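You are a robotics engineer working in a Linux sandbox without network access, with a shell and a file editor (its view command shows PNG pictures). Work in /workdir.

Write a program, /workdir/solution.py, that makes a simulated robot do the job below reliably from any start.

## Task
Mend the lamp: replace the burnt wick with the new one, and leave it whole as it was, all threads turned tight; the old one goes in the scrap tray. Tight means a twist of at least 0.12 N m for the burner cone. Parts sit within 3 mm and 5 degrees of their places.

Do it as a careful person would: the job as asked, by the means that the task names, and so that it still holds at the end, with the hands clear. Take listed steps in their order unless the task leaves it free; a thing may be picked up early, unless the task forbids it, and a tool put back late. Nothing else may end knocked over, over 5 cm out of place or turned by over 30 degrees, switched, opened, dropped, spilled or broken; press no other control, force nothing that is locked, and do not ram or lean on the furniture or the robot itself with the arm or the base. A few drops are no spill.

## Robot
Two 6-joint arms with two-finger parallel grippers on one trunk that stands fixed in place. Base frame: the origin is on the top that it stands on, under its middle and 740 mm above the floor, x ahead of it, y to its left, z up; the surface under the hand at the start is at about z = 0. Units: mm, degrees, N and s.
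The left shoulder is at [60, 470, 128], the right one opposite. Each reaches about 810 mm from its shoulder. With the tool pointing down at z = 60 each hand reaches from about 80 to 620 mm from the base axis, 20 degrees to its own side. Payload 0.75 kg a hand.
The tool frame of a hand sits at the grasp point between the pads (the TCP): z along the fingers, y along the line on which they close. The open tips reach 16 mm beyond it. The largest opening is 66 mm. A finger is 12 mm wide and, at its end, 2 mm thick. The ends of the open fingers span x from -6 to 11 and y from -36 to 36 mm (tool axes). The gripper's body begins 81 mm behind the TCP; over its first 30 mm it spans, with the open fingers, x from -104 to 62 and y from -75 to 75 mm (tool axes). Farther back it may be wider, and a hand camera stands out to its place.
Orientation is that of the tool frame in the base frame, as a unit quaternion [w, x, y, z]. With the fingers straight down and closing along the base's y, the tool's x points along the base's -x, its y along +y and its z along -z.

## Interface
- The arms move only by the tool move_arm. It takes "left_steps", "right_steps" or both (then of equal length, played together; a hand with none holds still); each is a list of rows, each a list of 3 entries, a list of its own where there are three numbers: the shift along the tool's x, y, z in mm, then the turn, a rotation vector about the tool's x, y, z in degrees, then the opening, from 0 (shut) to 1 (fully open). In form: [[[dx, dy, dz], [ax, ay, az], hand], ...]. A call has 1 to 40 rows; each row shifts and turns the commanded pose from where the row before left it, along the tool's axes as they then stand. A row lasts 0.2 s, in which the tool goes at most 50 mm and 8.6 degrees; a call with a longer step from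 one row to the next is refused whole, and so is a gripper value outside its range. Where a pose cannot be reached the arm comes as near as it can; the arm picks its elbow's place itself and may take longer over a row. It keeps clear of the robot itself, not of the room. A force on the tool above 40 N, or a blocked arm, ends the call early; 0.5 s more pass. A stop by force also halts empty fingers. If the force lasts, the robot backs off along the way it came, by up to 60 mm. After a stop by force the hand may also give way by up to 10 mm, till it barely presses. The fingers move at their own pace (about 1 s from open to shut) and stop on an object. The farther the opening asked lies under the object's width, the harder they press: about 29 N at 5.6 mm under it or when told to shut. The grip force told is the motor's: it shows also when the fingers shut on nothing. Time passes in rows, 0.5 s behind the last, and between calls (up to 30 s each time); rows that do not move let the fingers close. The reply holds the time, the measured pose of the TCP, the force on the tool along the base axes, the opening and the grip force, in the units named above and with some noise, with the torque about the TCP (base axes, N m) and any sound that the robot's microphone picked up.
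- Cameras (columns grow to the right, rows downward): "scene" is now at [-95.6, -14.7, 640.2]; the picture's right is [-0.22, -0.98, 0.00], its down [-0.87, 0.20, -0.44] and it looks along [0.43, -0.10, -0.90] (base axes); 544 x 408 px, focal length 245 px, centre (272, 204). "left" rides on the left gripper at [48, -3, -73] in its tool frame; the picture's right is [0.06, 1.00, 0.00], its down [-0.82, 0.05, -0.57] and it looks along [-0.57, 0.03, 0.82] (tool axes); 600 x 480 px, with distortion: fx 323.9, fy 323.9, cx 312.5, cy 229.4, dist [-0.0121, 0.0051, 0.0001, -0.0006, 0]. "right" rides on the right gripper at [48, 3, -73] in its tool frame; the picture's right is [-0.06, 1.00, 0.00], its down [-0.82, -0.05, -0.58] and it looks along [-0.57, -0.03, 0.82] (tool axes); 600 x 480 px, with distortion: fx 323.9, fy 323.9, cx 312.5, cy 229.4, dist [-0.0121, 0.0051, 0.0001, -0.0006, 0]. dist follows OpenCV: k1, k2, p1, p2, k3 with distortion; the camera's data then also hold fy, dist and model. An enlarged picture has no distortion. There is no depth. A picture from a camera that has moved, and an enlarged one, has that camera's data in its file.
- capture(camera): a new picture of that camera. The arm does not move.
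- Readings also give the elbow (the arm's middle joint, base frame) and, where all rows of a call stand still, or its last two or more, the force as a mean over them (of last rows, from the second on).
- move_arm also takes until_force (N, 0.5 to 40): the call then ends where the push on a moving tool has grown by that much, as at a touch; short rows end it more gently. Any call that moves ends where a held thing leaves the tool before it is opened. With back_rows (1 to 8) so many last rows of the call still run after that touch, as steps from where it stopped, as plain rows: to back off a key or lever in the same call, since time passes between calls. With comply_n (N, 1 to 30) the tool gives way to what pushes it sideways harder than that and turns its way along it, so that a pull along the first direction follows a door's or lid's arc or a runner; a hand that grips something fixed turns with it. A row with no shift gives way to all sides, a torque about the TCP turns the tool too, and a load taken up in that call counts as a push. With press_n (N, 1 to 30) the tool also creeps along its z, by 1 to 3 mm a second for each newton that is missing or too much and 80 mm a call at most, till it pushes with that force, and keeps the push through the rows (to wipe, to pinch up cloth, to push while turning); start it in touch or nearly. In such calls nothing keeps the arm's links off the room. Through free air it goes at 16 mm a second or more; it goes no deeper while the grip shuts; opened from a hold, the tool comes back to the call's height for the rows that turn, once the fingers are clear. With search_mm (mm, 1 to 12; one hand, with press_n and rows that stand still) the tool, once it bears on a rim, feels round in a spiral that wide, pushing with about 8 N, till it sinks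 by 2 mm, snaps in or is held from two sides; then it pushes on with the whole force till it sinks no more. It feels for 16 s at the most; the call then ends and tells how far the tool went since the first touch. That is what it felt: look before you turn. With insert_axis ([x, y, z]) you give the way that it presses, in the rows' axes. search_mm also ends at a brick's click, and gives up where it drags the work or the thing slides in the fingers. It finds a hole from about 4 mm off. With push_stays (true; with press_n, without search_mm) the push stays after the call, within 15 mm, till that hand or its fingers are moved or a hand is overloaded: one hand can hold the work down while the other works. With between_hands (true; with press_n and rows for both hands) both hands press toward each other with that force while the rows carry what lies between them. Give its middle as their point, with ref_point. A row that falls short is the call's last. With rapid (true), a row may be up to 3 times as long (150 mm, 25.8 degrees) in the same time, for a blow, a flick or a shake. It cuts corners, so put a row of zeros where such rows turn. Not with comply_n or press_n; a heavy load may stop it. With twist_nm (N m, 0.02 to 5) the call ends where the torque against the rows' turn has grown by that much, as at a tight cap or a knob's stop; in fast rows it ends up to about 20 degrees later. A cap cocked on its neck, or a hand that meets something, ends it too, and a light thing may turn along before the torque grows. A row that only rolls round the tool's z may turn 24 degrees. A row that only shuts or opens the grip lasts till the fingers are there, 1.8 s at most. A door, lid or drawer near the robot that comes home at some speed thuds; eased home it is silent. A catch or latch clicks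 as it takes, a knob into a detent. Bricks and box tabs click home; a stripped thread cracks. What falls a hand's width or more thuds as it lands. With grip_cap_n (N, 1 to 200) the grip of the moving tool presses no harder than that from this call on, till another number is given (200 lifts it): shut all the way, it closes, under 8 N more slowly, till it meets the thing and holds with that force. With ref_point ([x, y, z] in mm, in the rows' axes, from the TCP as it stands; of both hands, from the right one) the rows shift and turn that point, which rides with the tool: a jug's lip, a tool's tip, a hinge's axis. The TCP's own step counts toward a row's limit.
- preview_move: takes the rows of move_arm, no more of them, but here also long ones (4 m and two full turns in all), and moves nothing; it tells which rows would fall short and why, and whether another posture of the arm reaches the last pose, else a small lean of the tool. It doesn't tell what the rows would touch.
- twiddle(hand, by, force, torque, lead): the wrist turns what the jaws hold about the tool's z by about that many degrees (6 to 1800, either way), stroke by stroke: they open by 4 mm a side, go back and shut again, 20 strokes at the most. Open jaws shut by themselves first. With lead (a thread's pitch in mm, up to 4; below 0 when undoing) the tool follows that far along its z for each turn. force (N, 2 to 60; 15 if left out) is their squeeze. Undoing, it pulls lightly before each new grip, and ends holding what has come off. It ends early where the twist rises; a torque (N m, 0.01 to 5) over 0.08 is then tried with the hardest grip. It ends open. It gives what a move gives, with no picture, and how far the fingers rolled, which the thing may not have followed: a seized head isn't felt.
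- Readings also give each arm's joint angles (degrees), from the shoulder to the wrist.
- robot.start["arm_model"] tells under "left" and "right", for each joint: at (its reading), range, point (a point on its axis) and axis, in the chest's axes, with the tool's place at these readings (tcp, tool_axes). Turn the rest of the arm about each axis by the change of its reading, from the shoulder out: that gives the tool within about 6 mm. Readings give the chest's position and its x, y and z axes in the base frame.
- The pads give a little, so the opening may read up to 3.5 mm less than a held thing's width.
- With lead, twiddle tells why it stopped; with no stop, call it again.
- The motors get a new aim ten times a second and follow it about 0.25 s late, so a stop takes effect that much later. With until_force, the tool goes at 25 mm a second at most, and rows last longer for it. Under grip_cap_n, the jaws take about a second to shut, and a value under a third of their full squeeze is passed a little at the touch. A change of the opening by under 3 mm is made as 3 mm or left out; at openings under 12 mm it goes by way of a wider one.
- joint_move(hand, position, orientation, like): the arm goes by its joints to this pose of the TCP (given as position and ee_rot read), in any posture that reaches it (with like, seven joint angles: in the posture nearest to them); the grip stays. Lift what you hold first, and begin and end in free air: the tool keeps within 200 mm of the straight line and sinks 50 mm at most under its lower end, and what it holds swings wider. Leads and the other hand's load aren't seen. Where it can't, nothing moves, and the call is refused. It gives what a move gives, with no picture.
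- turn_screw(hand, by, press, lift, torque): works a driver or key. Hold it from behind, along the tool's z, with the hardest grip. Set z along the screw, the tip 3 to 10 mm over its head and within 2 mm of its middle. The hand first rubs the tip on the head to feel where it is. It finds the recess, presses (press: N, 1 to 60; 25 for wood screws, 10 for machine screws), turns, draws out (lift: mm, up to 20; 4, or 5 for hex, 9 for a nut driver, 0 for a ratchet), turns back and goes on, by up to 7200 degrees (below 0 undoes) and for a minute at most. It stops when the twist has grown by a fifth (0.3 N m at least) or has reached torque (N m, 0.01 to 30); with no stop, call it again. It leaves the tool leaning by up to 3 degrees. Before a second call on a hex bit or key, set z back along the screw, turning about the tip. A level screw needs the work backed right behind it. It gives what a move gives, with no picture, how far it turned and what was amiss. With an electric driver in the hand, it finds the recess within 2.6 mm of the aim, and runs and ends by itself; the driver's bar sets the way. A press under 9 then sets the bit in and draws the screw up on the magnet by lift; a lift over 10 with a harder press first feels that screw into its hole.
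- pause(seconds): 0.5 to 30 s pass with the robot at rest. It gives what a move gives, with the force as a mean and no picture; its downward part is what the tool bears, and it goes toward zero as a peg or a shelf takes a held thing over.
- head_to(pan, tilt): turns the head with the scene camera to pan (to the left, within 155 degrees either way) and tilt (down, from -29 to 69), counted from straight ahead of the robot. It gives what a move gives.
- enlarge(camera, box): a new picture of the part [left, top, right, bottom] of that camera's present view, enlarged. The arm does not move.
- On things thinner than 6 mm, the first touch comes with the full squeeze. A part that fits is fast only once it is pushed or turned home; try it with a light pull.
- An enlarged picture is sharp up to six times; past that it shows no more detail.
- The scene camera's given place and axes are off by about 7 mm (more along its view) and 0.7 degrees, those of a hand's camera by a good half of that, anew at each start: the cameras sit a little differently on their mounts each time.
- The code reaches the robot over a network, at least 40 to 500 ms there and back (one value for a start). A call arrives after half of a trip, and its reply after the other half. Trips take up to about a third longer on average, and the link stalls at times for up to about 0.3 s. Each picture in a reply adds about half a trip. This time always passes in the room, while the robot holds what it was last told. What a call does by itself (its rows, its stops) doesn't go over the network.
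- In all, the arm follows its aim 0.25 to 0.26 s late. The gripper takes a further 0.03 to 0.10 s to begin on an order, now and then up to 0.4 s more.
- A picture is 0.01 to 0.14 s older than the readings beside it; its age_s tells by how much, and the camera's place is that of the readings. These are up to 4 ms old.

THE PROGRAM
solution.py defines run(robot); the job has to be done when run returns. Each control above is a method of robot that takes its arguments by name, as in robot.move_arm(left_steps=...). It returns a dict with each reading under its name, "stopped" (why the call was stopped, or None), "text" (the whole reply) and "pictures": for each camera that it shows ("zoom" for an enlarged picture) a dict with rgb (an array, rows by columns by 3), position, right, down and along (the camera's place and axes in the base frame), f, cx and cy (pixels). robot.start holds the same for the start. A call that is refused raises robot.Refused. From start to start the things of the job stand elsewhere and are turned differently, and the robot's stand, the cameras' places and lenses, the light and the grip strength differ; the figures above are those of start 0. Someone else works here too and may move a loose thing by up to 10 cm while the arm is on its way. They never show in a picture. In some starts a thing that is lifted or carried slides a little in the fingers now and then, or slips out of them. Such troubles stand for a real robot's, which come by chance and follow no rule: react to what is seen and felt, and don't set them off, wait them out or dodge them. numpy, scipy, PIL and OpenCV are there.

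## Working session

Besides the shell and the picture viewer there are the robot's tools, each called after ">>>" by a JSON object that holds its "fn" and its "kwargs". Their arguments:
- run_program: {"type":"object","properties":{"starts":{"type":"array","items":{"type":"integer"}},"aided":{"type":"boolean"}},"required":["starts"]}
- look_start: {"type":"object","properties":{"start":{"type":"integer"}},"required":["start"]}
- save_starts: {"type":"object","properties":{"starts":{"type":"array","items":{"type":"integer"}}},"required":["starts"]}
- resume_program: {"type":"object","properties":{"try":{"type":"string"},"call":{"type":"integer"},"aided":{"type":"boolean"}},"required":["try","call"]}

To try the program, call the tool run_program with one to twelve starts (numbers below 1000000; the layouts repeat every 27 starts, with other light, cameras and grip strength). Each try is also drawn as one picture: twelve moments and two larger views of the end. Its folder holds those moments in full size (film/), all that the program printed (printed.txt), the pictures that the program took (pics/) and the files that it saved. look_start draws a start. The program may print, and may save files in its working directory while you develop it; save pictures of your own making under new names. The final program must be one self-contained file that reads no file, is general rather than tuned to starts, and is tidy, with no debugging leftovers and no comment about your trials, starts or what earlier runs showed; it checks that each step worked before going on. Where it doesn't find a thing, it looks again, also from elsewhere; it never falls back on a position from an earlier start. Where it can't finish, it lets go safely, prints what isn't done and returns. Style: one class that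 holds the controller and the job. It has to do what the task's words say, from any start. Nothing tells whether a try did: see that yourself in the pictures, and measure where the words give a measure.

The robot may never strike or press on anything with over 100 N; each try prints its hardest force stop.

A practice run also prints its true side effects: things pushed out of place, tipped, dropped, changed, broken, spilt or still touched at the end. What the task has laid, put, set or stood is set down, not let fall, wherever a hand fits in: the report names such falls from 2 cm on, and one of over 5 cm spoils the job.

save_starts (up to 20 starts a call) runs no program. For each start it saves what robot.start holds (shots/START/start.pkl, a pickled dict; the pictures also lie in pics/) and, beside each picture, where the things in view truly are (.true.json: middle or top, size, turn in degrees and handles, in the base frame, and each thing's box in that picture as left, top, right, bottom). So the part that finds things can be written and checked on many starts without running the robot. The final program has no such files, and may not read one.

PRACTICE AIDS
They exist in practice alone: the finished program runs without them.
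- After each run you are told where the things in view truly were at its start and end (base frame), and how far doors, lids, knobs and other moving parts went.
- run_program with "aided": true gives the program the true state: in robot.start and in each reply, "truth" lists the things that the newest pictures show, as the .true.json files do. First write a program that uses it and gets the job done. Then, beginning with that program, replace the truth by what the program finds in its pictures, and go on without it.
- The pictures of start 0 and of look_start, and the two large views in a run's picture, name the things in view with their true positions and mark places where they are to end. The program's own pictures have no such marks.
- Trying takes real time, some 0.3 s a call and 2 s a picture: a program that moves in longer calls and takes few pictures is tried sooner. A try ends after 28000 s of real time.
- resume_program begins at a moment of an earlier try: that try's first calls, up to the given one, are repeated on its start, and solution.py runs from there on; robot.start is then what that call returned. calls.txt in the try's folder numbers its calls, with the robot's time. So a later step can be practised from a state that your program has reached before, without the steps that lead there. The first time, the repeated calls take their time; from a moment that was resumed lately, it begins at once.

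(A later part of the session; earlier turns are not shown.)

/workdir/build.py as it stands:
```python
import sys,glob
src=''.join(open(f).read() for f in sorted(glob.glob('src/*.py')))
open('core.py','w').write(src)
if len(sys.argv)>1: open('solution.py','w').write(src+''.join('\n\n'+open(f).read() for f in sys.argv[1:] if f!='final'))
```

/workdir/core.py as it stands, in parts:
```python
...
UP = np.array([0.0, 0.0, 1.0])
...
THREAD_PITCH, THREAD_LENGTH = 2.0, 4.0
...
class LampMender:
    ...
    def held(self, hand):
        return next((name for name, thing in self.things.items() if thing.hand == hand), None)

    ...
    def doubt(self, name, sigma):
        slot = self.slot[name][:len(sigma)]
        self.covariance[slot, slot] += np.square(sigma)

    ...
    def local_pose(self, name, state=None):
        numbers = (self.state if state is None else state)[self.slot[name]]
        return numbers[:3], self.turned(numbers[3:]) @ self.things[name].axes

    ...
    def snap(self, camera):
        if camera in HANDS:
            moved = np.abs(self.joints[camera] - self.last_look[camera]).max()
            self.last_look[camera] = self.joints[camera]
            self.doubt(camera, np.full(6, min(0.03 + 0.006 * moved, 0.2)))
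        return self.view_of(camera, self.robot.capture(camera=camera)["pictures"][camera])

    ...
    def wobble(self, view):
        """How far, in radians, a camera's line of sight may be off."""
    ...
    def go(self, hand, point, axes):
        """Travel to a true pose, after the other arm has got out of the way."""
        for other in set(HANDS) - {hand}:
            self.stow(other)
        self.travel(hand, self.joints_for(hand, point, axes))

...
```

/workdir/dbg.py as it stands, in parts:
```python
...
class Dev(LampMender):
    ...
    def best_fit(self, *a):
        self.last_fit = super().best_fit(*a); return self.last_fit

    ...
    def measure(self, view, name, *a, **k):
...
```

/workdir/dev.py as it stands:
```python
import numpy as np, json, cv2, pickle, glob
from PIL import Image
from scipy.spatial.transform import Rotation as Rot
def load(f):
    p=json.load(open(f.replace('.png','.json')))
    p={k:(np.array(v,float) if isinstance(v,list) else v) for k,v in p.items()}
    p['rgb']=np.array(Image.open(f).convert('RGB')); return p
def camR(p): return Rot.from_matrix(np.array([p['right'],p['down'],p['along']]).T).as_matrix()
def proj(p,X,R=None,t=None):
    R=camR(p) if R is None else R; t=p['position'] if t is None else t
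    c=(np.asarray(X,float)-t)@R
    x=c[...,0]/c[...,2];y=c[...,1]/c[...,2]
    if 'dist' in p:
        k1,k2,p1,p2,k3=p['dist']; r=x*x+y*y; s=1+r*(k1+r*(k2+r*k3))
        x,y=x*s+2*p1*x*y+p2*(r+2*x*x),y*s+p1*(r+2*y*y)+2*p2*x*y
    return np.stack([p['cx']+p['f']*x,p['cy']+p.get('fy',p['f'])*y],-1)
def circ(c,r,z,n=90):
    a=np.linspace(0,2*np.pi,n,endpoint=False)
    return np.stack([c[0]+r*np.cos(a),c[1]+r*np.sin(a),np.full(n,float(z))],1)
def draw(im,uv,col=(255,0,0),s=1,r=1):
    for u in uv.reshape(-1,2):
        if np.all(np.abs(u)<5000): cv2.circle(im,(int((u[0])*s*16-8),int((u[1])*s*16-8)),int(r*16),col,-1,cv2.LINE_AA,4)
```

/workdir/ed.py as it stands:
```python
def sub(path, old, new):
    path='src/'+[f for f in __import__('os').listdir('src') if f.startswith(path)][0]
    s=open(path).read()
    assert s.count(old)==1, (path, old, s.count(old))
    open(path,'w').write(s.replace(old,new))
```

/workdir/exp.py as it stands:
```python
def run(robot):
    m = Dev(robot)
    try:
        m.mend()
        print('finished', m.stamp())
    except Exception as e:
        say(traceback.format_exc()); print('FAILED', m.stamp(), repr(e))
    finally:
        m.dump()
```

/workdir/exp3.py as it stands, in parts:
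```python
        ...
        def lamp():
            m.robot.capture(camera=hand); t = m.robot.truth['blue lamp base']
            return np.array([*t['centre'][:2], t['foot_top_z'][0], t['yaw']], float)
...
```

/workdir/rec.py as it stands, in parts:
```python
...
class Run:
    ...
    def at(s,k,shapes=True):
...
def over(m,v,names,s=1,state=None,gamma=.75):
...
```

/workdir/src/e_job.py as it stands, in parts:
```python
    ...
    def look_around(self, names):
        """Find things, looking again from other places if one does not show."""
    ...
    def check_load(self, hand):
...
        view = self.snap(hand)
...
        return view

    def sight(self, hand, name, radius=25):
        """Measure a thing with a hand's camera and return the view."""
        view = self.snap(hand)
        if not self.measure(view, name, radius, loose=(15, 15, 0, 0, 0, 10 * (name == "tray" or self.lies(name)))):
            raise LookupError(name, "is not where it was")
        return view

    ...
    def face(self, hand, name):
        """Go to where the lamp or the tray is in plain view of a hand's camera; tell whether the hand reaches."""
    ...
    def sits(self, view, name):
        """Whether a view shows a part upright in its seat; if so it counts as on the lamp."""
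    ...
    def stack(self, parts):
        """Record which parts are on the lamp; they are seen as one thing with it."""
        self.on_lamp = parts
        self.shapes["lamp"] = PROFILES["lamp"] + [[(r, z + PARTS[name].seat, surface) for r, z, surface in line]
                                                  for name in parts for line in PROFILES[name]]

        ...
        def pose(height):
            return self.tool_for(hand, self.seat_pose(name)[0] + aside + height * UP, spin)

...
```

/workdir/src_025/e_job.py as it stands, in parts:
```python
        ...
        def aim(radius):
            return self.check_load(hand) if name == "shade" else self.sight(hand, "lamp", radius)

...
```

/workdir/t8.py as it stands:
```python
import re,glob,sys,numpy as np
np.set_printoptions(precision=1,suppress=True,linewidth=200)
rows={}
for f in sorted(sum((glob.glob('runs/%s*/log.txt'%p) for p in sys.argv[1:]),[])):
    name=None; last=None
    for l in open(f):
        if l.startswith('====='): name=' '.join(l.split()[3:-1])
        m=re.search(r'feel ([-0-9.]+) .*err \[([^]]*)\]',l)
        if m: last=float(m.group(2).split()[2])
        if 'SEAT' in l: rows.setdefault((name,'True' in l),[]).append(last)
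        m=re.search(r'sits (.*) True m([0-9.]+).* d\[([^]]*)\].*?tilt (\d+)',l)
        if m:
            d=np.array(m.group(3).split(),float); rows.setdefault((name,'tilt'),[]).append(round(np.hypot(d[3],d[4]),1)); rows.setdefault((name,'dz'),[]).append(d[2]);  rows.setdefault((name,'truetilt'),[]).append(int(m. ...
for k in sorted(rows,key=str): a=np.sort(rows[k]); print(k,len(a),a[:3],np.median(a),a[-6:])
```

```bash
cd /workdir; python3 - <<'E'
from ed import sub
# fix 1: shade aim
sub('e','''        """See how a hand holds its load; tell whether the load showed."""
        return self.measure(self.snap(hand), self.held(hand), 25, loose=(3, 0, 6, 0, 3, 0))
''','''        """See how a hand holds its load and return the view."""
        view = self.snap(hand)
        self.measure(view, self.held(hand), 25, loose=(3, 0, 6, 0, 3, 0))
        return view
''')
sub('e','''        def aim(radius):
            return self.check_load(hand) if name == "shade" else self.sight(hand, "lamp", radius)

        tip = self.local_pose(name)[0]
        self.go(hand, *pose(above))
        aim(50)
''','''        tip = self.local_pose(name)[0]
        self.go(hand, *pose(above))
        if name == "shade":
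            self.check_load(hand)
        else:
            self.sight(hand, "lamp", 50)
''')
sub('e','''        aim(20)
''','''        if name == "shade":
            self.measure(self.check_load(hand), "lamp", 30, loose=(3, 3, 0, 0, 0, 0))
        else:
            self.sight(hand, "lamp", 20)
''')
# fix 3: central views first
sub('e','''        for view in views:
            self.measure(view, name, 6 + view.focal[0] * self.wobble(view), loose=(0,) * 6, least=0.45)
        return True
''','''        for view in sorted(views, key=lambda view: self.off_centre(view, pose[0] + 50 * UP)):
            self.measure(view, name, 6 + view.focal[0] * self.wobble(view), loose=(0,) * 6, least=0.45)
        return True

    def off_centre(self, view, point):
        """The angle between a camera's line of sight and a point."""
        eye, axes = self.eye(view)
        return np.arccos((point - eye) @ axes[:, 2] / np.linalg.norm(point - eye))
''')
E
python3 build.py dbg.py exp.py; grep -n "measure tray\|in_tray\|=====" runs/025_start41/log.txt | sed -e 's/  */ /g' | cut -c1-170 | head -40
```

```text
23: c13 t16 shot 1 rec 22 left measure tray NO None [ 228.5 -190.8 0. ] d[0. 0. 0.] true [ 230. -193.] z0 tilt 0 yaw -122.0
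24: c13 t16 shot 2 rec 23 left measure tray NO m0.42 q0.44 s6 [ 228.5 -190.8 0. ] d[0. 0. 0.] true [ 230. -193.] z0 tilt 0 yaw -122.0
25: c13 t16 shot 3 rec 24 left measure tray NO m0.44 q0.44 s0 [ 228.5 -190.8 0. ] d[0. 0. 0.] true [ 230. -193.] z0 tilt 0 yaw -122.0
26: c13 t16 shot 4 rec 25 right measure tray ok m0.70 q0.71 s2 [ 229.4 -190.2 0. ] d[0.9 0.6 0. ] true [ 230. -193.] z0 tilt 0 yaw -122.0
27: c13 t16 shot 5 rec 26 right measure tray ok m0.72 q0.72 s2 [ 229.4 -192.7 0. ] d[-0. -2.5 0. ] true [ 230. -193.] z0 tilt 0 yaw -122.0
28: c13 t16 shot 6 rec 27 scene measure tray ok m0.46 q0.47 s3 [ 229.4 -192.7 0. ] d[-0. 0. 0.] true [ 230. -193.] z0 tilt 0 yaw -122.0
43:===== c13 t16 shade table
91:===== c68 t142 chimney table
115:===== c98 t185 cone table
169:===== c178 t327 burnt wick tray
183: c194 t351 shot 40 rec 98 left measure tray NO m0.12 q0.16 s15 [ 233.3 -195.1 0. ] d[0. 0. 0.] true [ 230. -193.] z0 tilt 0 yaw -122.0
190: c203 t368 shot 41 rec 102 right measure tray ok m0.72 q0.73 s1 [ 232.5 -197.4 0. ] d[ -7.3 -13. 0. ] true [ 230. -193.] z0 tilt 0 yaw -122.0
191: c203 t368 shot 42 rec 103 right measure tray ok m0.72 q0.73 s3 [ 231. -194. 0.] d[-1.5 3.4 0. ] true [ 230. -193.] z0 tilt 0 yaw -122.0
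192: c203 t368 shot 43 rec 104 scene measure tray ok m0.45 q0.46 s2 [ 231.8 -194.2 0. ] d[ 0.8 -0.2 0. ] true [ 230. -193.] z0 tilt 0 yaw -122.0
197: c207 t383 shot 45 rec 108 left measure tray NO m0.08 q0.16 s27 [ 231.8 -194.2 0. ] d[0. 0. 0.] true [ 230. -193.] z0 tilt 0 yaw -122.0
204: c216 t399 shot 46 rec 112 right measure tray ok m0.74 q0.74 s0 [ 232. -194.5 0. ] d[-0.6 -2. 0. ] true [ 230. -193.] z0 tilt 0 yaw -122.0
205: c216 t399 shot 47 rec 113 right measure tray ok m0.74 q0.74 s1 [ 233. -195.2 0. ] d[ 1. -0.7 0. ] true [ 230. -193.] z0 tilt 0 yaw -122.0
206: c216 t399 shot 48 rec 114 scene measure tray ok m0.46 q0.46 s1 [ 232.2 -194.3 0. ] d[-0.8 0.9 0. ] true [ 230. -193.] z0 tilt 0 yaw -122.0
211: c220 t414 shot 50 rec 118 left measure tray NO m0.08 q0.18 s35 [ 232.2 -194.3 0. ] d[0. 0. 0.] true [ 230. -193.] z0 tilt 0 yaw -122.0
218: c229 t431 shot 51 rec 122 right measure tray ok m0.53 q0.53 s0 [ 226.4 -191.4 0. ] d[-6.5 1.2 0. ] true [ 230. -193.] z0 tilt 0 yaw -122.0
219: c229 t431 shot 52 rec 123 right measure tray ok m0.57 q0.68 s38 [ 233.4 -181.3 0. ] d[ 7. 10.1 0. ] true [ 230. -193.] z0 tilt 0 yaw -122.0
220: c229 t431 shot 53 rec 124 scene measure tray NO m0.35 q0.36 s4 [ 233.4 -181.3 0. ] d[0. 0. 0.] true [ 230. -193.] z0 tilt 0 yaw -122.0
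225: c233 t446 shot 55 rec 128 left measure tray NO m0.20 q0.21 s4 [ 233.4 -181.3 0. ] d[0. 0. 0.] true [ 230. -193.] z0 tilt 0 yaw -122.0
232: c242 t463 shot 56 rec 132 right measure tray ok m0.73 q0.73 s0 [ 237.8 -184.8 0. ] d[ 4.4 -3.2 0. ] true [ 230. -193.] z0 tilt 0 yaw -122.0
233: c242 t463 shot 57 rec 133 right measure tray ok m0.65 q0.72 s21 [ 230.8 -191.6 -0. ] d[-7. -6.8 -0. ] true [ 230. -193.] z0 tilt 0 yaw -122.0
234: c242 t463 shot 58 rec 134 scene measure tray ok m0.47 q0.47 s2 [ 232. -192.8 -0. ] d[ 1.2 -1.2 0. ] true [ 230. -193.] z0 tilt 0 yaw -122.0
239: c246 t478 shot 60 rec 138 left measure tray NO m0.01 q0.16 s50 [ 232. -192.8 -0. ] d[0. 0. 0.] true [ 230. -193.] z0 tilt 0 yaw -122.0
246: c255 t495 shot 61 rec 142 right measure tray ok m0.73 q0.73 s0 [ 233. -192.2 -0. ] d[ 1.4 -1.6 -0. ] true [ 230. -193.] z0 tilt 0 yaw -122.0
247: c255 t495 shot 62 rec 143 right measure tray ok m0.72 q0.73 s4 [ 230.2 -194.7 -0. ] d[-2.7 -2.5 -0. ] true [ 230. -193.] z0 tilt 0 yaw -122.0
248: c255 t495 shot 63 rec 144 scene measure tray ok m0.46 q0.47 s1 [ 231.1 -194.1 -0. ] d[0.9 0.5 0. ] true [ 230. -193.] z0 tilt 0 yaw -122.0
253: c259 t510 shot 65 rec 148 left measure tray NO m0.12 q0.21 s28 [ 231.1 -194.1 -0. ] d[0. 0. 0.] true [ 230. -193.] z0 tilt 0 yaw -122.0
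260: c268 t526 shot 66 rec 152 right measure tray ok m0.74 q0.74 s0 [ 231.8 -194.2 0. ] d[ -4.4 -10.5 0. ] true [ 230. -193.] z0 tilt 0 yaw -122.0
261: c268 t526 shot 67 rec 153 right measure tray ok m0.74 q0.74 s0 [ 232.3 -194.8 0. ] d[ 0.5 -0.6 0. ] true [ 230. -193.] z0 tilt 0 yaw -122.0
262: c268 t526 shot 68 rec 154 scene measure tray ok m0.47 q0.47 s1 [ 231.6 -193.7 0. ] d[-0.6 1.1 0. ] true [ 230. -193.] z0 tilt 0 yaw -122.0
267: c272 t542 shot 70 rec 158 left measure tray NO m0.04 q0.16 s42 [ 231.6 -193.7 0. ] d[0. 0. 0.] true [ 230. -193.] z0 tilt 0 yaw -122.0
274: c281 t558 shot 71 rec 162 right measure tray ok m0.54 q0.54 s1 [ 224.7 -203.4 -0. ] d[ -6.7 -11.2 -0. ] true [ 230. -193.] z0 tilt 0 yaw -122.0
275: c281 t558 shot 72 rec 163 right measure tray ok m0.54 q0.54 s1 [ 224.4 -205.1 -0. ] d[-0.3 -1.7 -0. ] true [ 230. -193.] z0 tilt 0 yaw -122.0
276: c281 t558 shot 73 rec 164 scene measure tray NO m0.37 q0.37 s1 [ 224.4 -205.1 -0. ] d[0. 0. 0.] true [ 230. -193.] z0 tilt 0 yaw -122.0
281: c285 t574 shot 75 rec 168 left measure tray NO m0.18 q0.29 s38 [ 224.4 -205.1 -0. ] d[0. 0. 0.] true [ 230. -193.] z0 tilt 0 yaw -122.0
288: c294 t590 shot 76 rec 172 right measure tray ok m0.73 q0.73 s0 [ 231.4 -194.5 0. ] d[-5.4 -9.5 0. ] true [ 230. -193.] z0 tilt 0 yaw -122.0
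```

```bash
cd /workdir; cat > t13.py <<'E'
from rec import *
R=Run('025_start41'); ims=[]
for k in (98,128):
    m,v,r=R.at(k); ims.append(over(m,v,['tray']))
    print(m.state[m.slot['left']], np.sqrt(np.diag(m.covariance))[m.slot['left']][:6], m.eye(v)[0], m.joints['left'])
from PIL import Image
Image.fromarray(np.hstack(ims)).save('v.png')
E
python3 t13.py
```

```text
[-3.15  1.66 -1.61  1.89  0.58 -3.29  0.22 -0.48  0.88  0.69  0.16 -0.04] [0.32 0.32 0.34 0.24 0.27 0.72] [180.98 -18.51 196.9 ] [-72.66  24.34  73.26  -1.13  52.32   2.31]
[-3.16  1.67 -1.62  1.88  0.58 -3.42  0.23 -0.49  0.87  0.68  0.16 -0.04] [0.33 0.33 0.35 0.25 0.28 0.73] [183.33  -2.95 188.58] [-71.93  21.75  78.98  -1.27  49.48   2.83]
```

View /workdir/v.png

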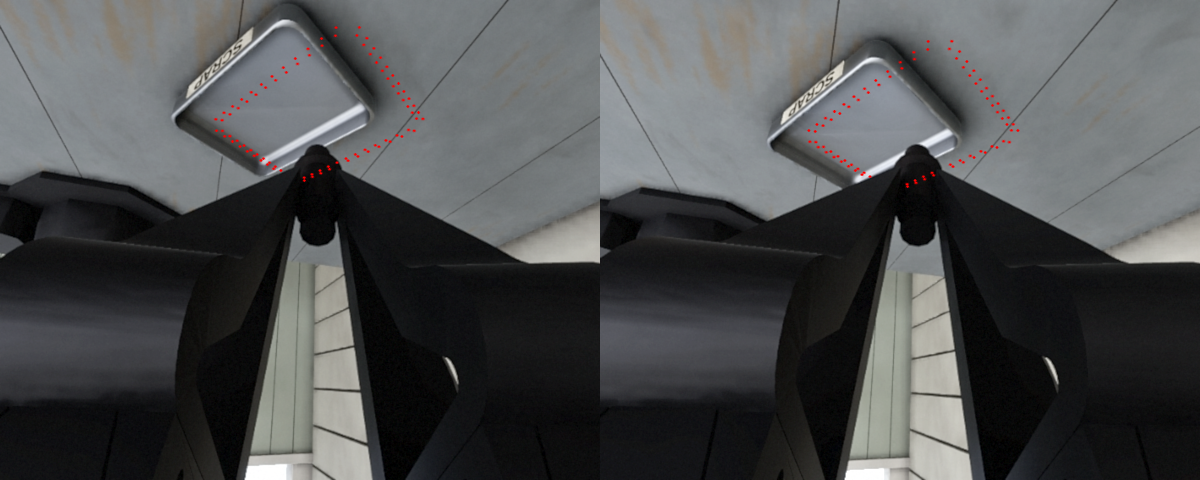

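```bash
cd /workdir; cat > t14.py <<'E'
from rec import *
import sys,glob,time
rng=np.random.default_rng(0)
def wide(m,v,name,radius,spread,loose):
    slot=m.slot[name][:2]; believed=m.state[slot]; res=[]
    for shift in product((0,-spread,spread),repeat=2):
        m.state[slot]=believed+shift
        f=m.best_fit(v,name,radius,loose)
        if f: res.append((f.merit,f.state[slot],shift))
    m.state[slot]=believed
    return sorted(res,key=lambda e:-e[0])
for run in sorted(sum((glob.glob('runs/%s*'%p) for p in sys.argv[2:]),[])):
    R=Run(run[5:]); name=sys.argv[1]
    c0=R.L['points']['burntwick>tray' if name=='tray' else 'shade>lamp'][0]
    ks=[k for k,r in enumerate(R.recs) if r['what']=='measure' and r['args'][0]==name and r['call']>c0 and r['args'][1]==(60,)][:2 if name=='tray' else 1]
    for k in ks:
        m,v,r=R.at(k); loose=(15,15,0,0,0,10*(name=='tray')); slot=m.slot[name][:2]
        f=m.best_fit(v,name,60,loose); t=time.time()
        base=wide(m,v,name,35,30,loose); t=time.time()-t
        ref=base[0][1]; wrong=max([e[0] for e in base if np.linalg.norm(e[1]-ref)>8]+[0])
        out=[]
        for d in (25,35,45,90):
            a=rng.uniform(0,6.28); m.state[slot]=ref+d*np.array([np.cos(a),np.sin(a)])
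            w=wide(m,v,name,35,30,loose); o=m.best_fit(v,name,60,loose)
            out.append('%s%.2f/%s%.2f'%('+' if w and np.linalg.norm(w[0][1]-ref)<6 else 'X', w[0][0] if w else 0,'+' if o and np.linalg.norm(o.state[slot]-ref)<6 else 'X', o.merit if o else 0))
        print(run[5:].ljust(12),'old %.2f'%(f.merit if f else 0),'new %.2f wrong %.2f %.1fs'%(base[0][0],wrong,t),*out,flush=True)
E
python3 build.py dbg.py exp.py; (python3 t14.py tray 024 > o1.txt &  python3 t14.py tray 025 > o2.txt; wait); cat o1.txt o2.txt
```

```text
024_start11  old 0.53 new 0.54 wrong 0.35 0.3s +0.50/X0.33 +0.54/+0.39 +0.44/X0.30 X0.22/X0.18
024_start11  old 0.54 new 0.56 wrong 0.30 0.3s +0.56/+0.56 +0.56/+0.56 +0.55/X0.36 X0.24/X0.24
024_start12  old 0.44 new 0.43 wrong 0.33 0.3s +0.42/+0.43 X0.29/X0.27 +0.38/X0.18 X0.20/X0.11
024_start12  old 0.50 new 0.51 wrong 0.33 0.4s +0.52/+0.47 +0.47/+0.35 +0.51/X0.27 X0.20/X0.12
024_start13  old 0.40 new 0.40 wrong 0.33 0.3s +0.42/X0.33 +0.42/X0.25 +0.41/X0.30 X0.17/X0.09
024_start13  old 0.52 new 0.52 wrong 0.43 0.3s +0.54/+0.50 +0.52/X0.21 +0.51/X0.22 X0.25/X0.07
024_start14  old 0.23 new 0.35 wrong 0.27 0.3s X0.39/+0.35 +0.32/X0.21 X0.25/X0.26 X0.15/X0.16
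024_start14  old 0.39 new 0.43 wrong 0.25 0.3s +0.40/X0.36 +0.40/X0.38 +0.38/X0.18 X0.21/X0.11
024_start16  old 0.54 new 0.53 wrong 0.35 0.3s +0.52/+0.46 +0.55/X0.30 +0.51/X0.28 X0.22/X0.19
024_start16  old 0.58 new 0.59 wrong 0.37 0.4s +0.61/+0.59 +0.60/+0.58 +0.58/+0.55 X0.26/X0.19
024_start17  old 0.47 new 0.47 wrong 0.35 0.4s +0.38/X0.24 +0.46/X0.18 +0.47/X0.23 X0.18/X0.02
024_start17  old 0.47 new 0.48 wrong 0.36 0.4s +0.47/X0.26 +0.48/X0.22 +0.47/X0.37 X0.26/X0.07
024_start18  old 0.48 new 0.48 wrong 0.30 0.4s +0.45/+0.45 +0.49/X0.30 +0.49/X0.25 X0.24/X0.13
024_start18  old 0.52 new 0.52 wrong 0.32 0.4s +0.51/+0.51 +0.52/+0.25 +0.52/X0.21 X0.27/X0.25
024_start19  old 0.46 new 0.46 wrong 0.28 0.4s +0.45/X0.31 +0.46/X0.22 X0.31/X0.21 X0.21/X0.03
024_start19  old 0.53 new 0.54 wrong 0.33 0.4s +0.54/X0.30 +0.52/X0.17 +0.52/X0.31 X0.28/X0.11
024_start21  old 0.44 new 0.46 wrong 0.40 0.3s +0.45/X0.39 +0.45/X0.33 X0.38/X0.40 X0.19/X0.19
024_start5   old 0.45 new 0.45 wrong 0.32 0.3s +0.43/X0.32 +0.46/+0.36 +0.44/X0.16 X0.23/X0.10
024_start5   old 0.45 new 0.45 wrong 0.33 0.4s +0.45/X0.30 +0.45/+0.26 +0.45/+0.36 X0.19/X0.17
024_start6   old 0.44 new 0.45 wrong 0.36 0.3s +0.44/X0.37 +0.45/+0.37 +0.44/+0.39 X0.21/X0.20
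024_start6   old 0.53 new 0.54 wrong 0.28 0.3s +0.53/+0.53 +0.54/X0.34 +0.56/+0.50 X0.27/X0.16
024_start9   old 0.52 new 0.52 wrong 0.32 0.3s +0.54/X0.34 +0.51/X0.26 +0.52/X0.27 X0.24/X0.22
024_start9   old 0.58 new 0.60 wrong 0.36 0.4s +0.60/+0.59 +0.60/X0.17 +0.60/+0.56 X0.28/X0.24
025_start13  old 0.43 new 0.43 wrong 0.34 0.3s +0.43/X0.34 +0.43/X0.34 +0.43/+0.40 X0.19/X0.17
025_start13  old 0.50 new 0.51 wrong 0.39 0.4s +0.50/+0.47 +0.50/X0.29 +0.51/+0.46 X0.25/X0.20
025_start21  old 0.15 new 0.47 wrong 0.40 0.3s +0.45/X0.40 +0.44/X0.24 +0.44/+0.30 X0.20/X0.19
025_start21  old 0.40 new 0.47 wrong 0.45 0.4s +0.47/+0.47 X0.45/X0.24 +0.45/X0.28 X0.29/X0.16
025_start22  old 0.35 new 0.47 wrong 0.41 0.3s +0.46/X0.28 X0.32/X0.18 +0.46/X0.19 X0.25/X0.18
025_start22  old 0.46 new 0.47 wrong 0.29 0.4s +0.46/X0.19 +0.46/+0.41 X0.36/X0.24 X0.27/X0.22
025_start23  old 0.34 new 0.48 wrong 0.35 0.3s +0.48/X0.33 +0.49/+0.47 +0.47/+0.42 X0.26/X0.23
025_start23  old 0.61 new 0.61 wrong 0.40 0.3s +0.59/+0.42 +0.61/+0.43 +0.59/+0.59 X0.25/X0.20
025_start25  old 0.50 new 0.50 wrong 0.39 0.3s +0.38/X0.36 +0.48/X0.37 +0.47/X0.32 X0.20/X0.08
025_start25  old 0.55 new 0.58 wrong 0.41 0.4s +0.55/X0.29 +0.55/X0.35 +0.49/X0.19 X0.28/X0.12
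025_start26  old 0.46 new 0.47 wrong 0.39 0.3s +0.49/+0.45 +0.47/X0.39 +0.48/X0.24 X0.39/X0.24
025_start26  old 0.56 new 0.56 wrong 0.46 0.4s +0.57/X0.36 +0.56/+0.31 +0.57/X0.45 X0.25/X0.18
025_start31  old 0.40 new 0.46 wrong 0.33 0.4s +0.44/+0.41 +0.45/X0.28 +0.43/X0.19 X0.32/X0.30
025_start31  old 0.49 new 0.53 wrong 0.31 0.4s +0.51/+0.44 +0.51/+0.48 +0.51/+0.46 X0.29/X0.17
025_start35  old 0.45 new 0.46 wrong 0.44 0.3s +0.45/+0.39 X0.44/X0.39 +0.46/X0.28 X0.23/X0.24
025_start35  old 0.54 new 0.58 wrong 0.43 0.4s +0.55/X0.41 +0.55/X0.42 +0.57/X0.15 X0.22/X0.14
025_start38  old 0.48 new 0.49 wrong 0.35 0.3s +0.52/+0.34 +0.51/X0.33 +0.48/X0.33 X0.28/X0.11
025_start38  old 0.56 new 0.60 wrong 0.34 0.4s +0.58/+0.54 +0.58/+0.54 +0.57/X0.38 X0.25/X0.12
025_start41  old 0.13 new 0.34 wrong 0.26 0.4s +0.35/X0.28 X0.41/X0.16 X0.38/X0.24 X0.20/X0.21
025_start41  old 0.07 new 0.34 wrong 0.23 0.4s X0.35/+0.32 +0.31/X0.23 X0.36/X0.12 X0.21/X0.04
025_start46  old 0.46 new 0.45 wrong 0.28 0.4s +0.46/X0.19 +0.46/X0.22 X0.38/X0.18 X0.21/X0.12
025_start46  old 0.51 new 0.52 wrong 0.32 0.4s +0.52/X0.30 +0.52/+0.50 +0.52/+0.50 X0.25/X0.16
025_start47  old 0.57 new 0.57 wrong 0.40 0.3s +0.55/+0.52 +0.58/X0.37 +0.55/+0.41 X0.25/X0.24
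025_start47  old 0.67 new 0.67 wrong 0.42 0.4s +0.68/+0.62 +0.67/+0.67 +0.67/+0.61 X0.25/X0.25
```

```bash
cd /workdir; sed -i 's/product((0,-spread,spread),repeat=2)/product(range(-44,45,22),repeat=2)/; s/wide(m,v,name,35,30,loose)/wide(m,v,name,24,30,loose)/g; s/; o=m.best_fit(v,name,60,loose)/; o=None/' t14.py; (python3 t14.py tray 024 025 > o1.txt &  python3 t14.py lamp 024 025 > o2.txt; wait); sed 's#/X0.00##g' o1.txt | awk '{x=gsub(/X/,"X"); if (x>1) print}'; awk '{print $5, $NF}' o1.txt | sort -n | head -3;  awk '{print $NF}' o1.txt | sort | tail -3; echo; sed 's#/X0.00##g' o2.txt
```

```text
025_start22  old 0.35 new 0.41 wrong 0.31 1.0s X0.38 X0.48 X0.49 X0.20
025_start35  old 0.45 new 0.46 wrong 0.45 0.9s +0.46 +0.46 X0.47 X0.31
0.36 X0.19/X0.00
0.38 X0.16/X0.00
0.40 X0.25/X0.00
X0.38/X0.00
X0.39/X0.00
X0.46/X0.00

024_start11  old 0.52 new 0.52 wrong 0.27 1.8s +0.52 +0.53 +0.52 +0.47
024_start12  old 0.52 new 0.52 wrong 0.16 1.8s +0.52 +0.53 +0.53 +0.49
024_start13  old 0.56 new 0.56 wrong 0.25 1.8s +0.56 +0.57 +0.56 X0.13
024_start14  old 0.51 new 0.51 wrong 0.28 1.9s +0.50 +0.50 +0.50 +0.46
024_start16  old 0.54 new 0.54 wrong 0.16 1.8s +0.54 +0.54 +0.53 +0.51
024_start17  old 0.54 new 0.55 wrong 0.18 1.8s +0.56 +0.56 +0.55 +0.53
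024_start18  old 0.52 new 0.52 wrong 0.19 1.7s +0.52 +0.52 +0.51 X0.15
024_start19  old 0.48 new 0.52 wrong 0.26 1.7s +0.52 +0.51 +0.50 +0.45
024_start21  old 0.46 new 0.46 wrong 0.16 1.6s +0.46 +0.46 +0.46 +0.41
024_start5   old 0.52 new 0.52 wrong 0.19 1.8s +0.53 +0.52 +0.53 +0.50
024_start6   old 0.51 new 0.51 wrong 0.21 1.8s +0.50 +0.51 +0.51 +0.48
024_start9   old 0.42 new 0.42 wrong 0.20 1.7s +0.42 +0.43 +0.43 +0.40
025_start13  old 0.55 new 0.55 wrong 0.28 1.8s +0.55 +0.55 +0.55 +0.51
025_start21  old 0.50 new 0.50 wrong 0.15 1.8s +0.51 +0.50 +0.50 +0.47
025_start22  old 0.42 new 0.42 wrong 0.12 1.8s +0.42 +0.42 +0.42 X0.17
025_start23  old 0.58 new 0.58 wrong 0.15 1.7s +0.58 +0.58 +0.57 X0.18
025_start25  old 0.54 new 0.54 wrong 0.17 1.7s +0.55 +0.54 +0.55 +0.49
025_start26  old 0.48 new 0.49 wrong 0.14 1.7s +0.49 +0.49 +0.49 +0.44
025_start31  old 0.50 new 0.50 wrong 0.18 1.6s +0.50 +0.50 +0.50 X0.21
025_start35  old 0.41 new 0.41 wrong 0.13 1.7s +0.41 +0.41 +0.41 X0.21
025_start38  old 0.55 new 0.56 wrong 0.17 1.8s +0.56 +0.55 +0.55 +0.52
025_start41  old 0.49 new 0.51 wrong 0.16 1.8s +0.50 +0.50 +0.51 X0.16
025_start46  old 0.53 new 0.53 wrong 0.15 1.7s +0.53 +0.52 +0.52 +0.44
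025_start47  old 0.41 new 0.42 wrong 0.24 1.8s +0.42 +0.43 +0.42 X0.12
```

```bash
cd /workdir; python3 t8.py 023 024 025
```

```text
('chimney', 'dz') 36 [-0.3 -0.2 -0.1] 0.2 [0.5 0.5 0.5 0.5 0.6 0.6]
('chimney', 'tilt') 36 [0.1 0.1 0.1] 0.25 [0.4 0.4 0.4 0.5 0.5 0.5]
('chimney', 'truetilt') 36 [0 0 0] 0.0 [0 0 0 0 0 0]
('chimney', False) 14 [6.2 7.2 7.9] 9.25 [ 9.5  9.5  9.5  9.8 10.2 10.4]
('chimney', True) 36 [-4.2 -4.2 -4.1] 0.1 [0.5 0.6 0.6 0.7 0.8 1. ]
('cone', 'dz') 36 [-0.1  0.1  0.2] 0.55 [0.9 1.  1.  1.1 1.1 1.2]
('cone', 'tilt') 36 [0.9 0.9 0.9] 1.7000000000000002 [2.3 2.4 2.6 2.6 2.7 2.8]
('cone', 'truetilt') 36 [0 0 0] 0.0 [0 0 0 0 0 0]
('cone', False) 2 [3.  5.5] 4.25 [3.  5.5]
('cone', True) 36 [-2.6 -1.7 -1.1] 0.7 [1.7 1.8 1.9 1.9 2.1 2.3]
('new wick', 'dz') 36 [1.7 1.7 1.8] 2.5 [3.2 3.3 3.4 3.5 3.5 3.6]
('new wick', 'tilt') 36 [0.  0.1 0.2] 0.7 [0.9 0.9 1.1 1.1 1.2 1.2]
('new wick', 'truetilt') 36 [0 0 0] 0.0 [0 0 0 0 0 0]
('new wick', False) 3 [16.3 18.1 18.8] 18.1 [16.3 18.1 18.8]
('new wick', True) 36 [-4.3 -3.6 -3.5] -1.35 [0.  0.1 0.3 1.5 4.1 4.6]
('shade', 'dz') 36 [-1.7 -1.1 -1. ] 0.2 [0.6 0.7 0.7 0.7 1.  1.9]
('shade', 'tilt') 36 [0.1 0.1 0.1] 0.3 [0.7 0.7 0.8 0.8 1.  3.5]
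('shade', 'truetilt') 36 [0 0 0] 0.0 [0 0 0 0 0 4]
('shade', False) 8 [6.  6.  6.3] 7.05 [6.3 7.  7.1 7.4 7.6 7.7]
('shade', True) 36 [-3.2 -2.6 -1.8] 0.0 [0.9 1.  1.2 1.3 1.4 3. ]
```

```bash
cd /workdir; python3 - <<'E'
from ed import sub
sub('a','''# For each part: the height of its foot on the lamp, how far above that it enters its seat,
# and the height on the part, its width there and the force with which it is gripped.
PARTS = {name: SimpleNamespace(seat=seat, entry=entry, grip=grip, width=width, squeeze=squeeze)
         for name, seat, entry, grip, width, squeeze in (
             ("burnt wick", 100, 18, 36, 11.8, 20), ("new wick", 100, 18, 36, 11.8, 20),
             ("cone", 112, 6, 23.5, 34, 200), ("chimney", 112, 10, 106, 34, 20), ("shade", 127, 7, 69.5, 53, 22))}
''','''# For each part: the height of its foot on the lamp and how far above that it enters its seat; the gap
# and the tilt within which it counts as seated; the height, width and force at which it is gripped.
PARTS = {name: SimpleNamespace(**dict(zip(("seat", "entry", "gap", "tilt", "grip", "width", "squeeze"), numbers)))
         for name, *numbers in (("burnt wick", 100, 18, 5, 4, 36, 11.8, 20),
                                ("new wick", 100, 18, 5, 4, 36, 11.8, 20),
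                                ("cone", 112, 6, 3, 5, 23.5, 34, 200),
                                ("chimney", 112, 10, 4, 2, 106, 34, 20),
                                ("shade", 127, 7, 2.3, 2, 69.5, 53, 22))}
''')
sub('e','''    def sits(self, view, name):
        """Whether a view shows a part upright in its seat; if so it counts as on the lamp."""
''','''    def sits(self, view, name):
        """Whether a view shows a part upright in its seat; if it is there at all, it counts as on the lamp."""
''')
sub('e','''        if found and found.merit > 0.23:
            self.stack(others + [name])
        return name in self.on_lamp
''','''        if not found or found.merit < 0.23:
            return False
        self.stack(others + [name])
        return np.linalg.norm(found.state[self.slot[name]][3:5]) < PARTS[name].tilt
''')
sub('e','''"does not show in its seat"''','''"does not sit as it should"''')
sub('e','''        entry, rest = PARTS[name].entry, THREAD_LENGTH * (name == "cone")
''','''        part, rest = PARTS[name], THREAD_LENGTH * (name == "cone")
''')
sub('e','rest + entry + 8','rest + part.entry + 8')
sub('e','rest + entry + 3','rest + part.entry + 3')
sub('e','< min(0.5 * entry, 5):','< part.gap:')
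sub('e','''    def study_load(self, hand, point, axes):''','''    def pinpoint(self, hand, name):
        """Like sight, for the lamp or the tray, which a hand may see some way off from where other cameras did."""
        view, slot, merits = self.snap(hand), self.slot[name][:2], {}
        believed, loose = self.state[slot], (15, 15, 0, 0, 0, 10 * (name == "tray"))
        for shift in product(range(-44, 45, 22), repeat=2):
            self.state[slot] = believed + shift
            found = self.best_fit(view, name, 24, loose)
            if found and found.merit > 0.29:
                merits[shift] = found.merit + 0.02 * (shift == (0, 0))
        shift = max(merits, key=merits.get, default=(0, 0))
        self.state[slot] = believed + shift
        self.doubt(name, shift)
        if not merits or not self.measure(view, name, 24, loose):
            raise LookupError(name, "is not where it was")
        return view

    def study_load(self, hand, point, axes):''')
sub('e','view = self.sight(hand, "tray", 60)','view = self.pinpoint(hand, "tray")')
sub('e','''                self.sight(hand, "tray", 60)
''','''                self.pinpoint(hand, "tray")
''')
sub('e','''                    self.face(hand, "lamp")
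                    self.sight(hand, "lamp", 60)
''','''                    self.face(hand, "lamp")
                    self.pinpoint(hand, "lamp")
''')
sub('e','''        if name in self.on_lamp or name not in PARTS:
            return self.look_around(["lamp" if name in PARTS else name])
''','''        if name == "tray":
            return self.look_around([name])
        if name == "lamp" or name in self.on_lamp:
            self.look_around(["lamp"])
            if self.held(self.lamp_hand) and self.face(self.lamp_hand, "lamp"):
                self.pinpoint(self.lamp_hand, "lamp")
            return
''')
E
grep -n "def recover" -A18 src/e_job.py; grep -n "LookupError(" src/*.py | cut -c1-150
```

```text
510:    def recover(self, name):
511-        """After a mishap, find the lamp or the tray again, or see whether a lost part is in its seat."""
512-        self.back_off()
513-        if name == "tray":
514-            return self.look_around([name])
515-        if name == "lamp" or name in self.on_lamp:
516-            self.look_around(["lamp"])
517-            if self.held(self.lamp_hand) and self.face(self.lamp_hand, "lamp"):
518-                self.pinpoint(self.lamp_hand, "lamp")
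519-            return
520-        self.things.pop(name, None)
521-        if all(PARTS[other].seat <= PARTS[name].seat for other in self.on_lamp):
522-            self.fingers(self.lamp_hand, FULL_OPENING)
523-            self.face(self.lamp_hand, "lamp")
524-            self.sits(self.snap(self.lamp_hand), name)
525-
526-    def prepare(self):
527-        """Learn how the hands' cameras sit, find everything and choose the hand that works on the lamp."""
528-        self.stack(["burnt wick", "cone", "chimney", "shade"])
src/a_head.py:92:    A LookupError(thing, what happened) is a mishap after which the thing is
src/b_motion.py:107:                raise LookupError(name, "has slipped out of the fingers")
src/b_motion.py:164:                raise LookupError("lamp", f"or something else has stopped the {hand} hand")
src/d_plan.py:93:            raise LookupError("lamp", f"or something else has stopped the {hand} hand")
src/e_job.py:77:            raise LookupError(name, "is not where it was")
src/e_job.py:93:            raise LookupError(name, "is not where it was")
src/e_job.py:216:            raise LookupError(name, "has been missed by the fingers")
src/e_job.py:321:            raise LookupError(name, "does not show in the tray")
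src/e_job.py:360:            raise LookupError(name, "does not sit as it should")
src/e_job.py:467:                    raise LookupError("cone", "has jammed on its thread")
src/e_job.py:469:        raise LookupError("cone", "does not get tight")
```

```bash
cd /workdir; python3 build.py dbg.py exp.py; python3 -m pyflakes core.py 2>/dev/null; python3 -c "import solution"; cp -r src src_026; timeout 500 python3 fake.py 3 14 2>&1 | tail -5
```

```text
The lamp is not where it was
The lamp is not where it was
Trouble: the shade could not be brought to the lamp
Not done: burnt wick to the tray, shade to the lamp
14 ok 1s sim 899s 359 calls |sha L0.0/0 l0.7 @320,120 |chi L0.0/0 l0.6 @220,260 |con L0.0/0 l2.6 @280,-20 |bur L0.0/0 l0.5 ll3.0 l0.5 ll3.0 l0.5 ll3.0 l0.5 ll3.0 l0.5 ll3.0 l0.5 ll3.0 l0.5 ll3.0 l0.5 ll3.0 l0.5 ll3.0 l0.5 ll3.0 l2.5 @120,20 |new L0.0/0 l0.0 ll1.4 l0.0 |con L0.1/0 l0.9 ll4.5 l0.9 |chi L0.1/0 l0.0 ll1.4 l0.0 |sha L0.0/0 l0.0 ll0.1 ll0.1 ll0.1 ll0.1 ll0.1 ll0.1 ll0.1 ll0.1 ll0.1 ll0.1 l0.5 @240,80
```

```bash
cd /workdir; grep -n "def sight\|def measure\|def check_load\|def sits\|def snap\|def best_fit" fake.py | cut -c1-200
```

```text
22:    def snap(s,c): return None
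23:    def measure(s,*a,**k): return True
25:    def best_fit(s,*a): return None
29:    def sits(s,v,n): s.stack(s.on_lamp+[n]); return True
```

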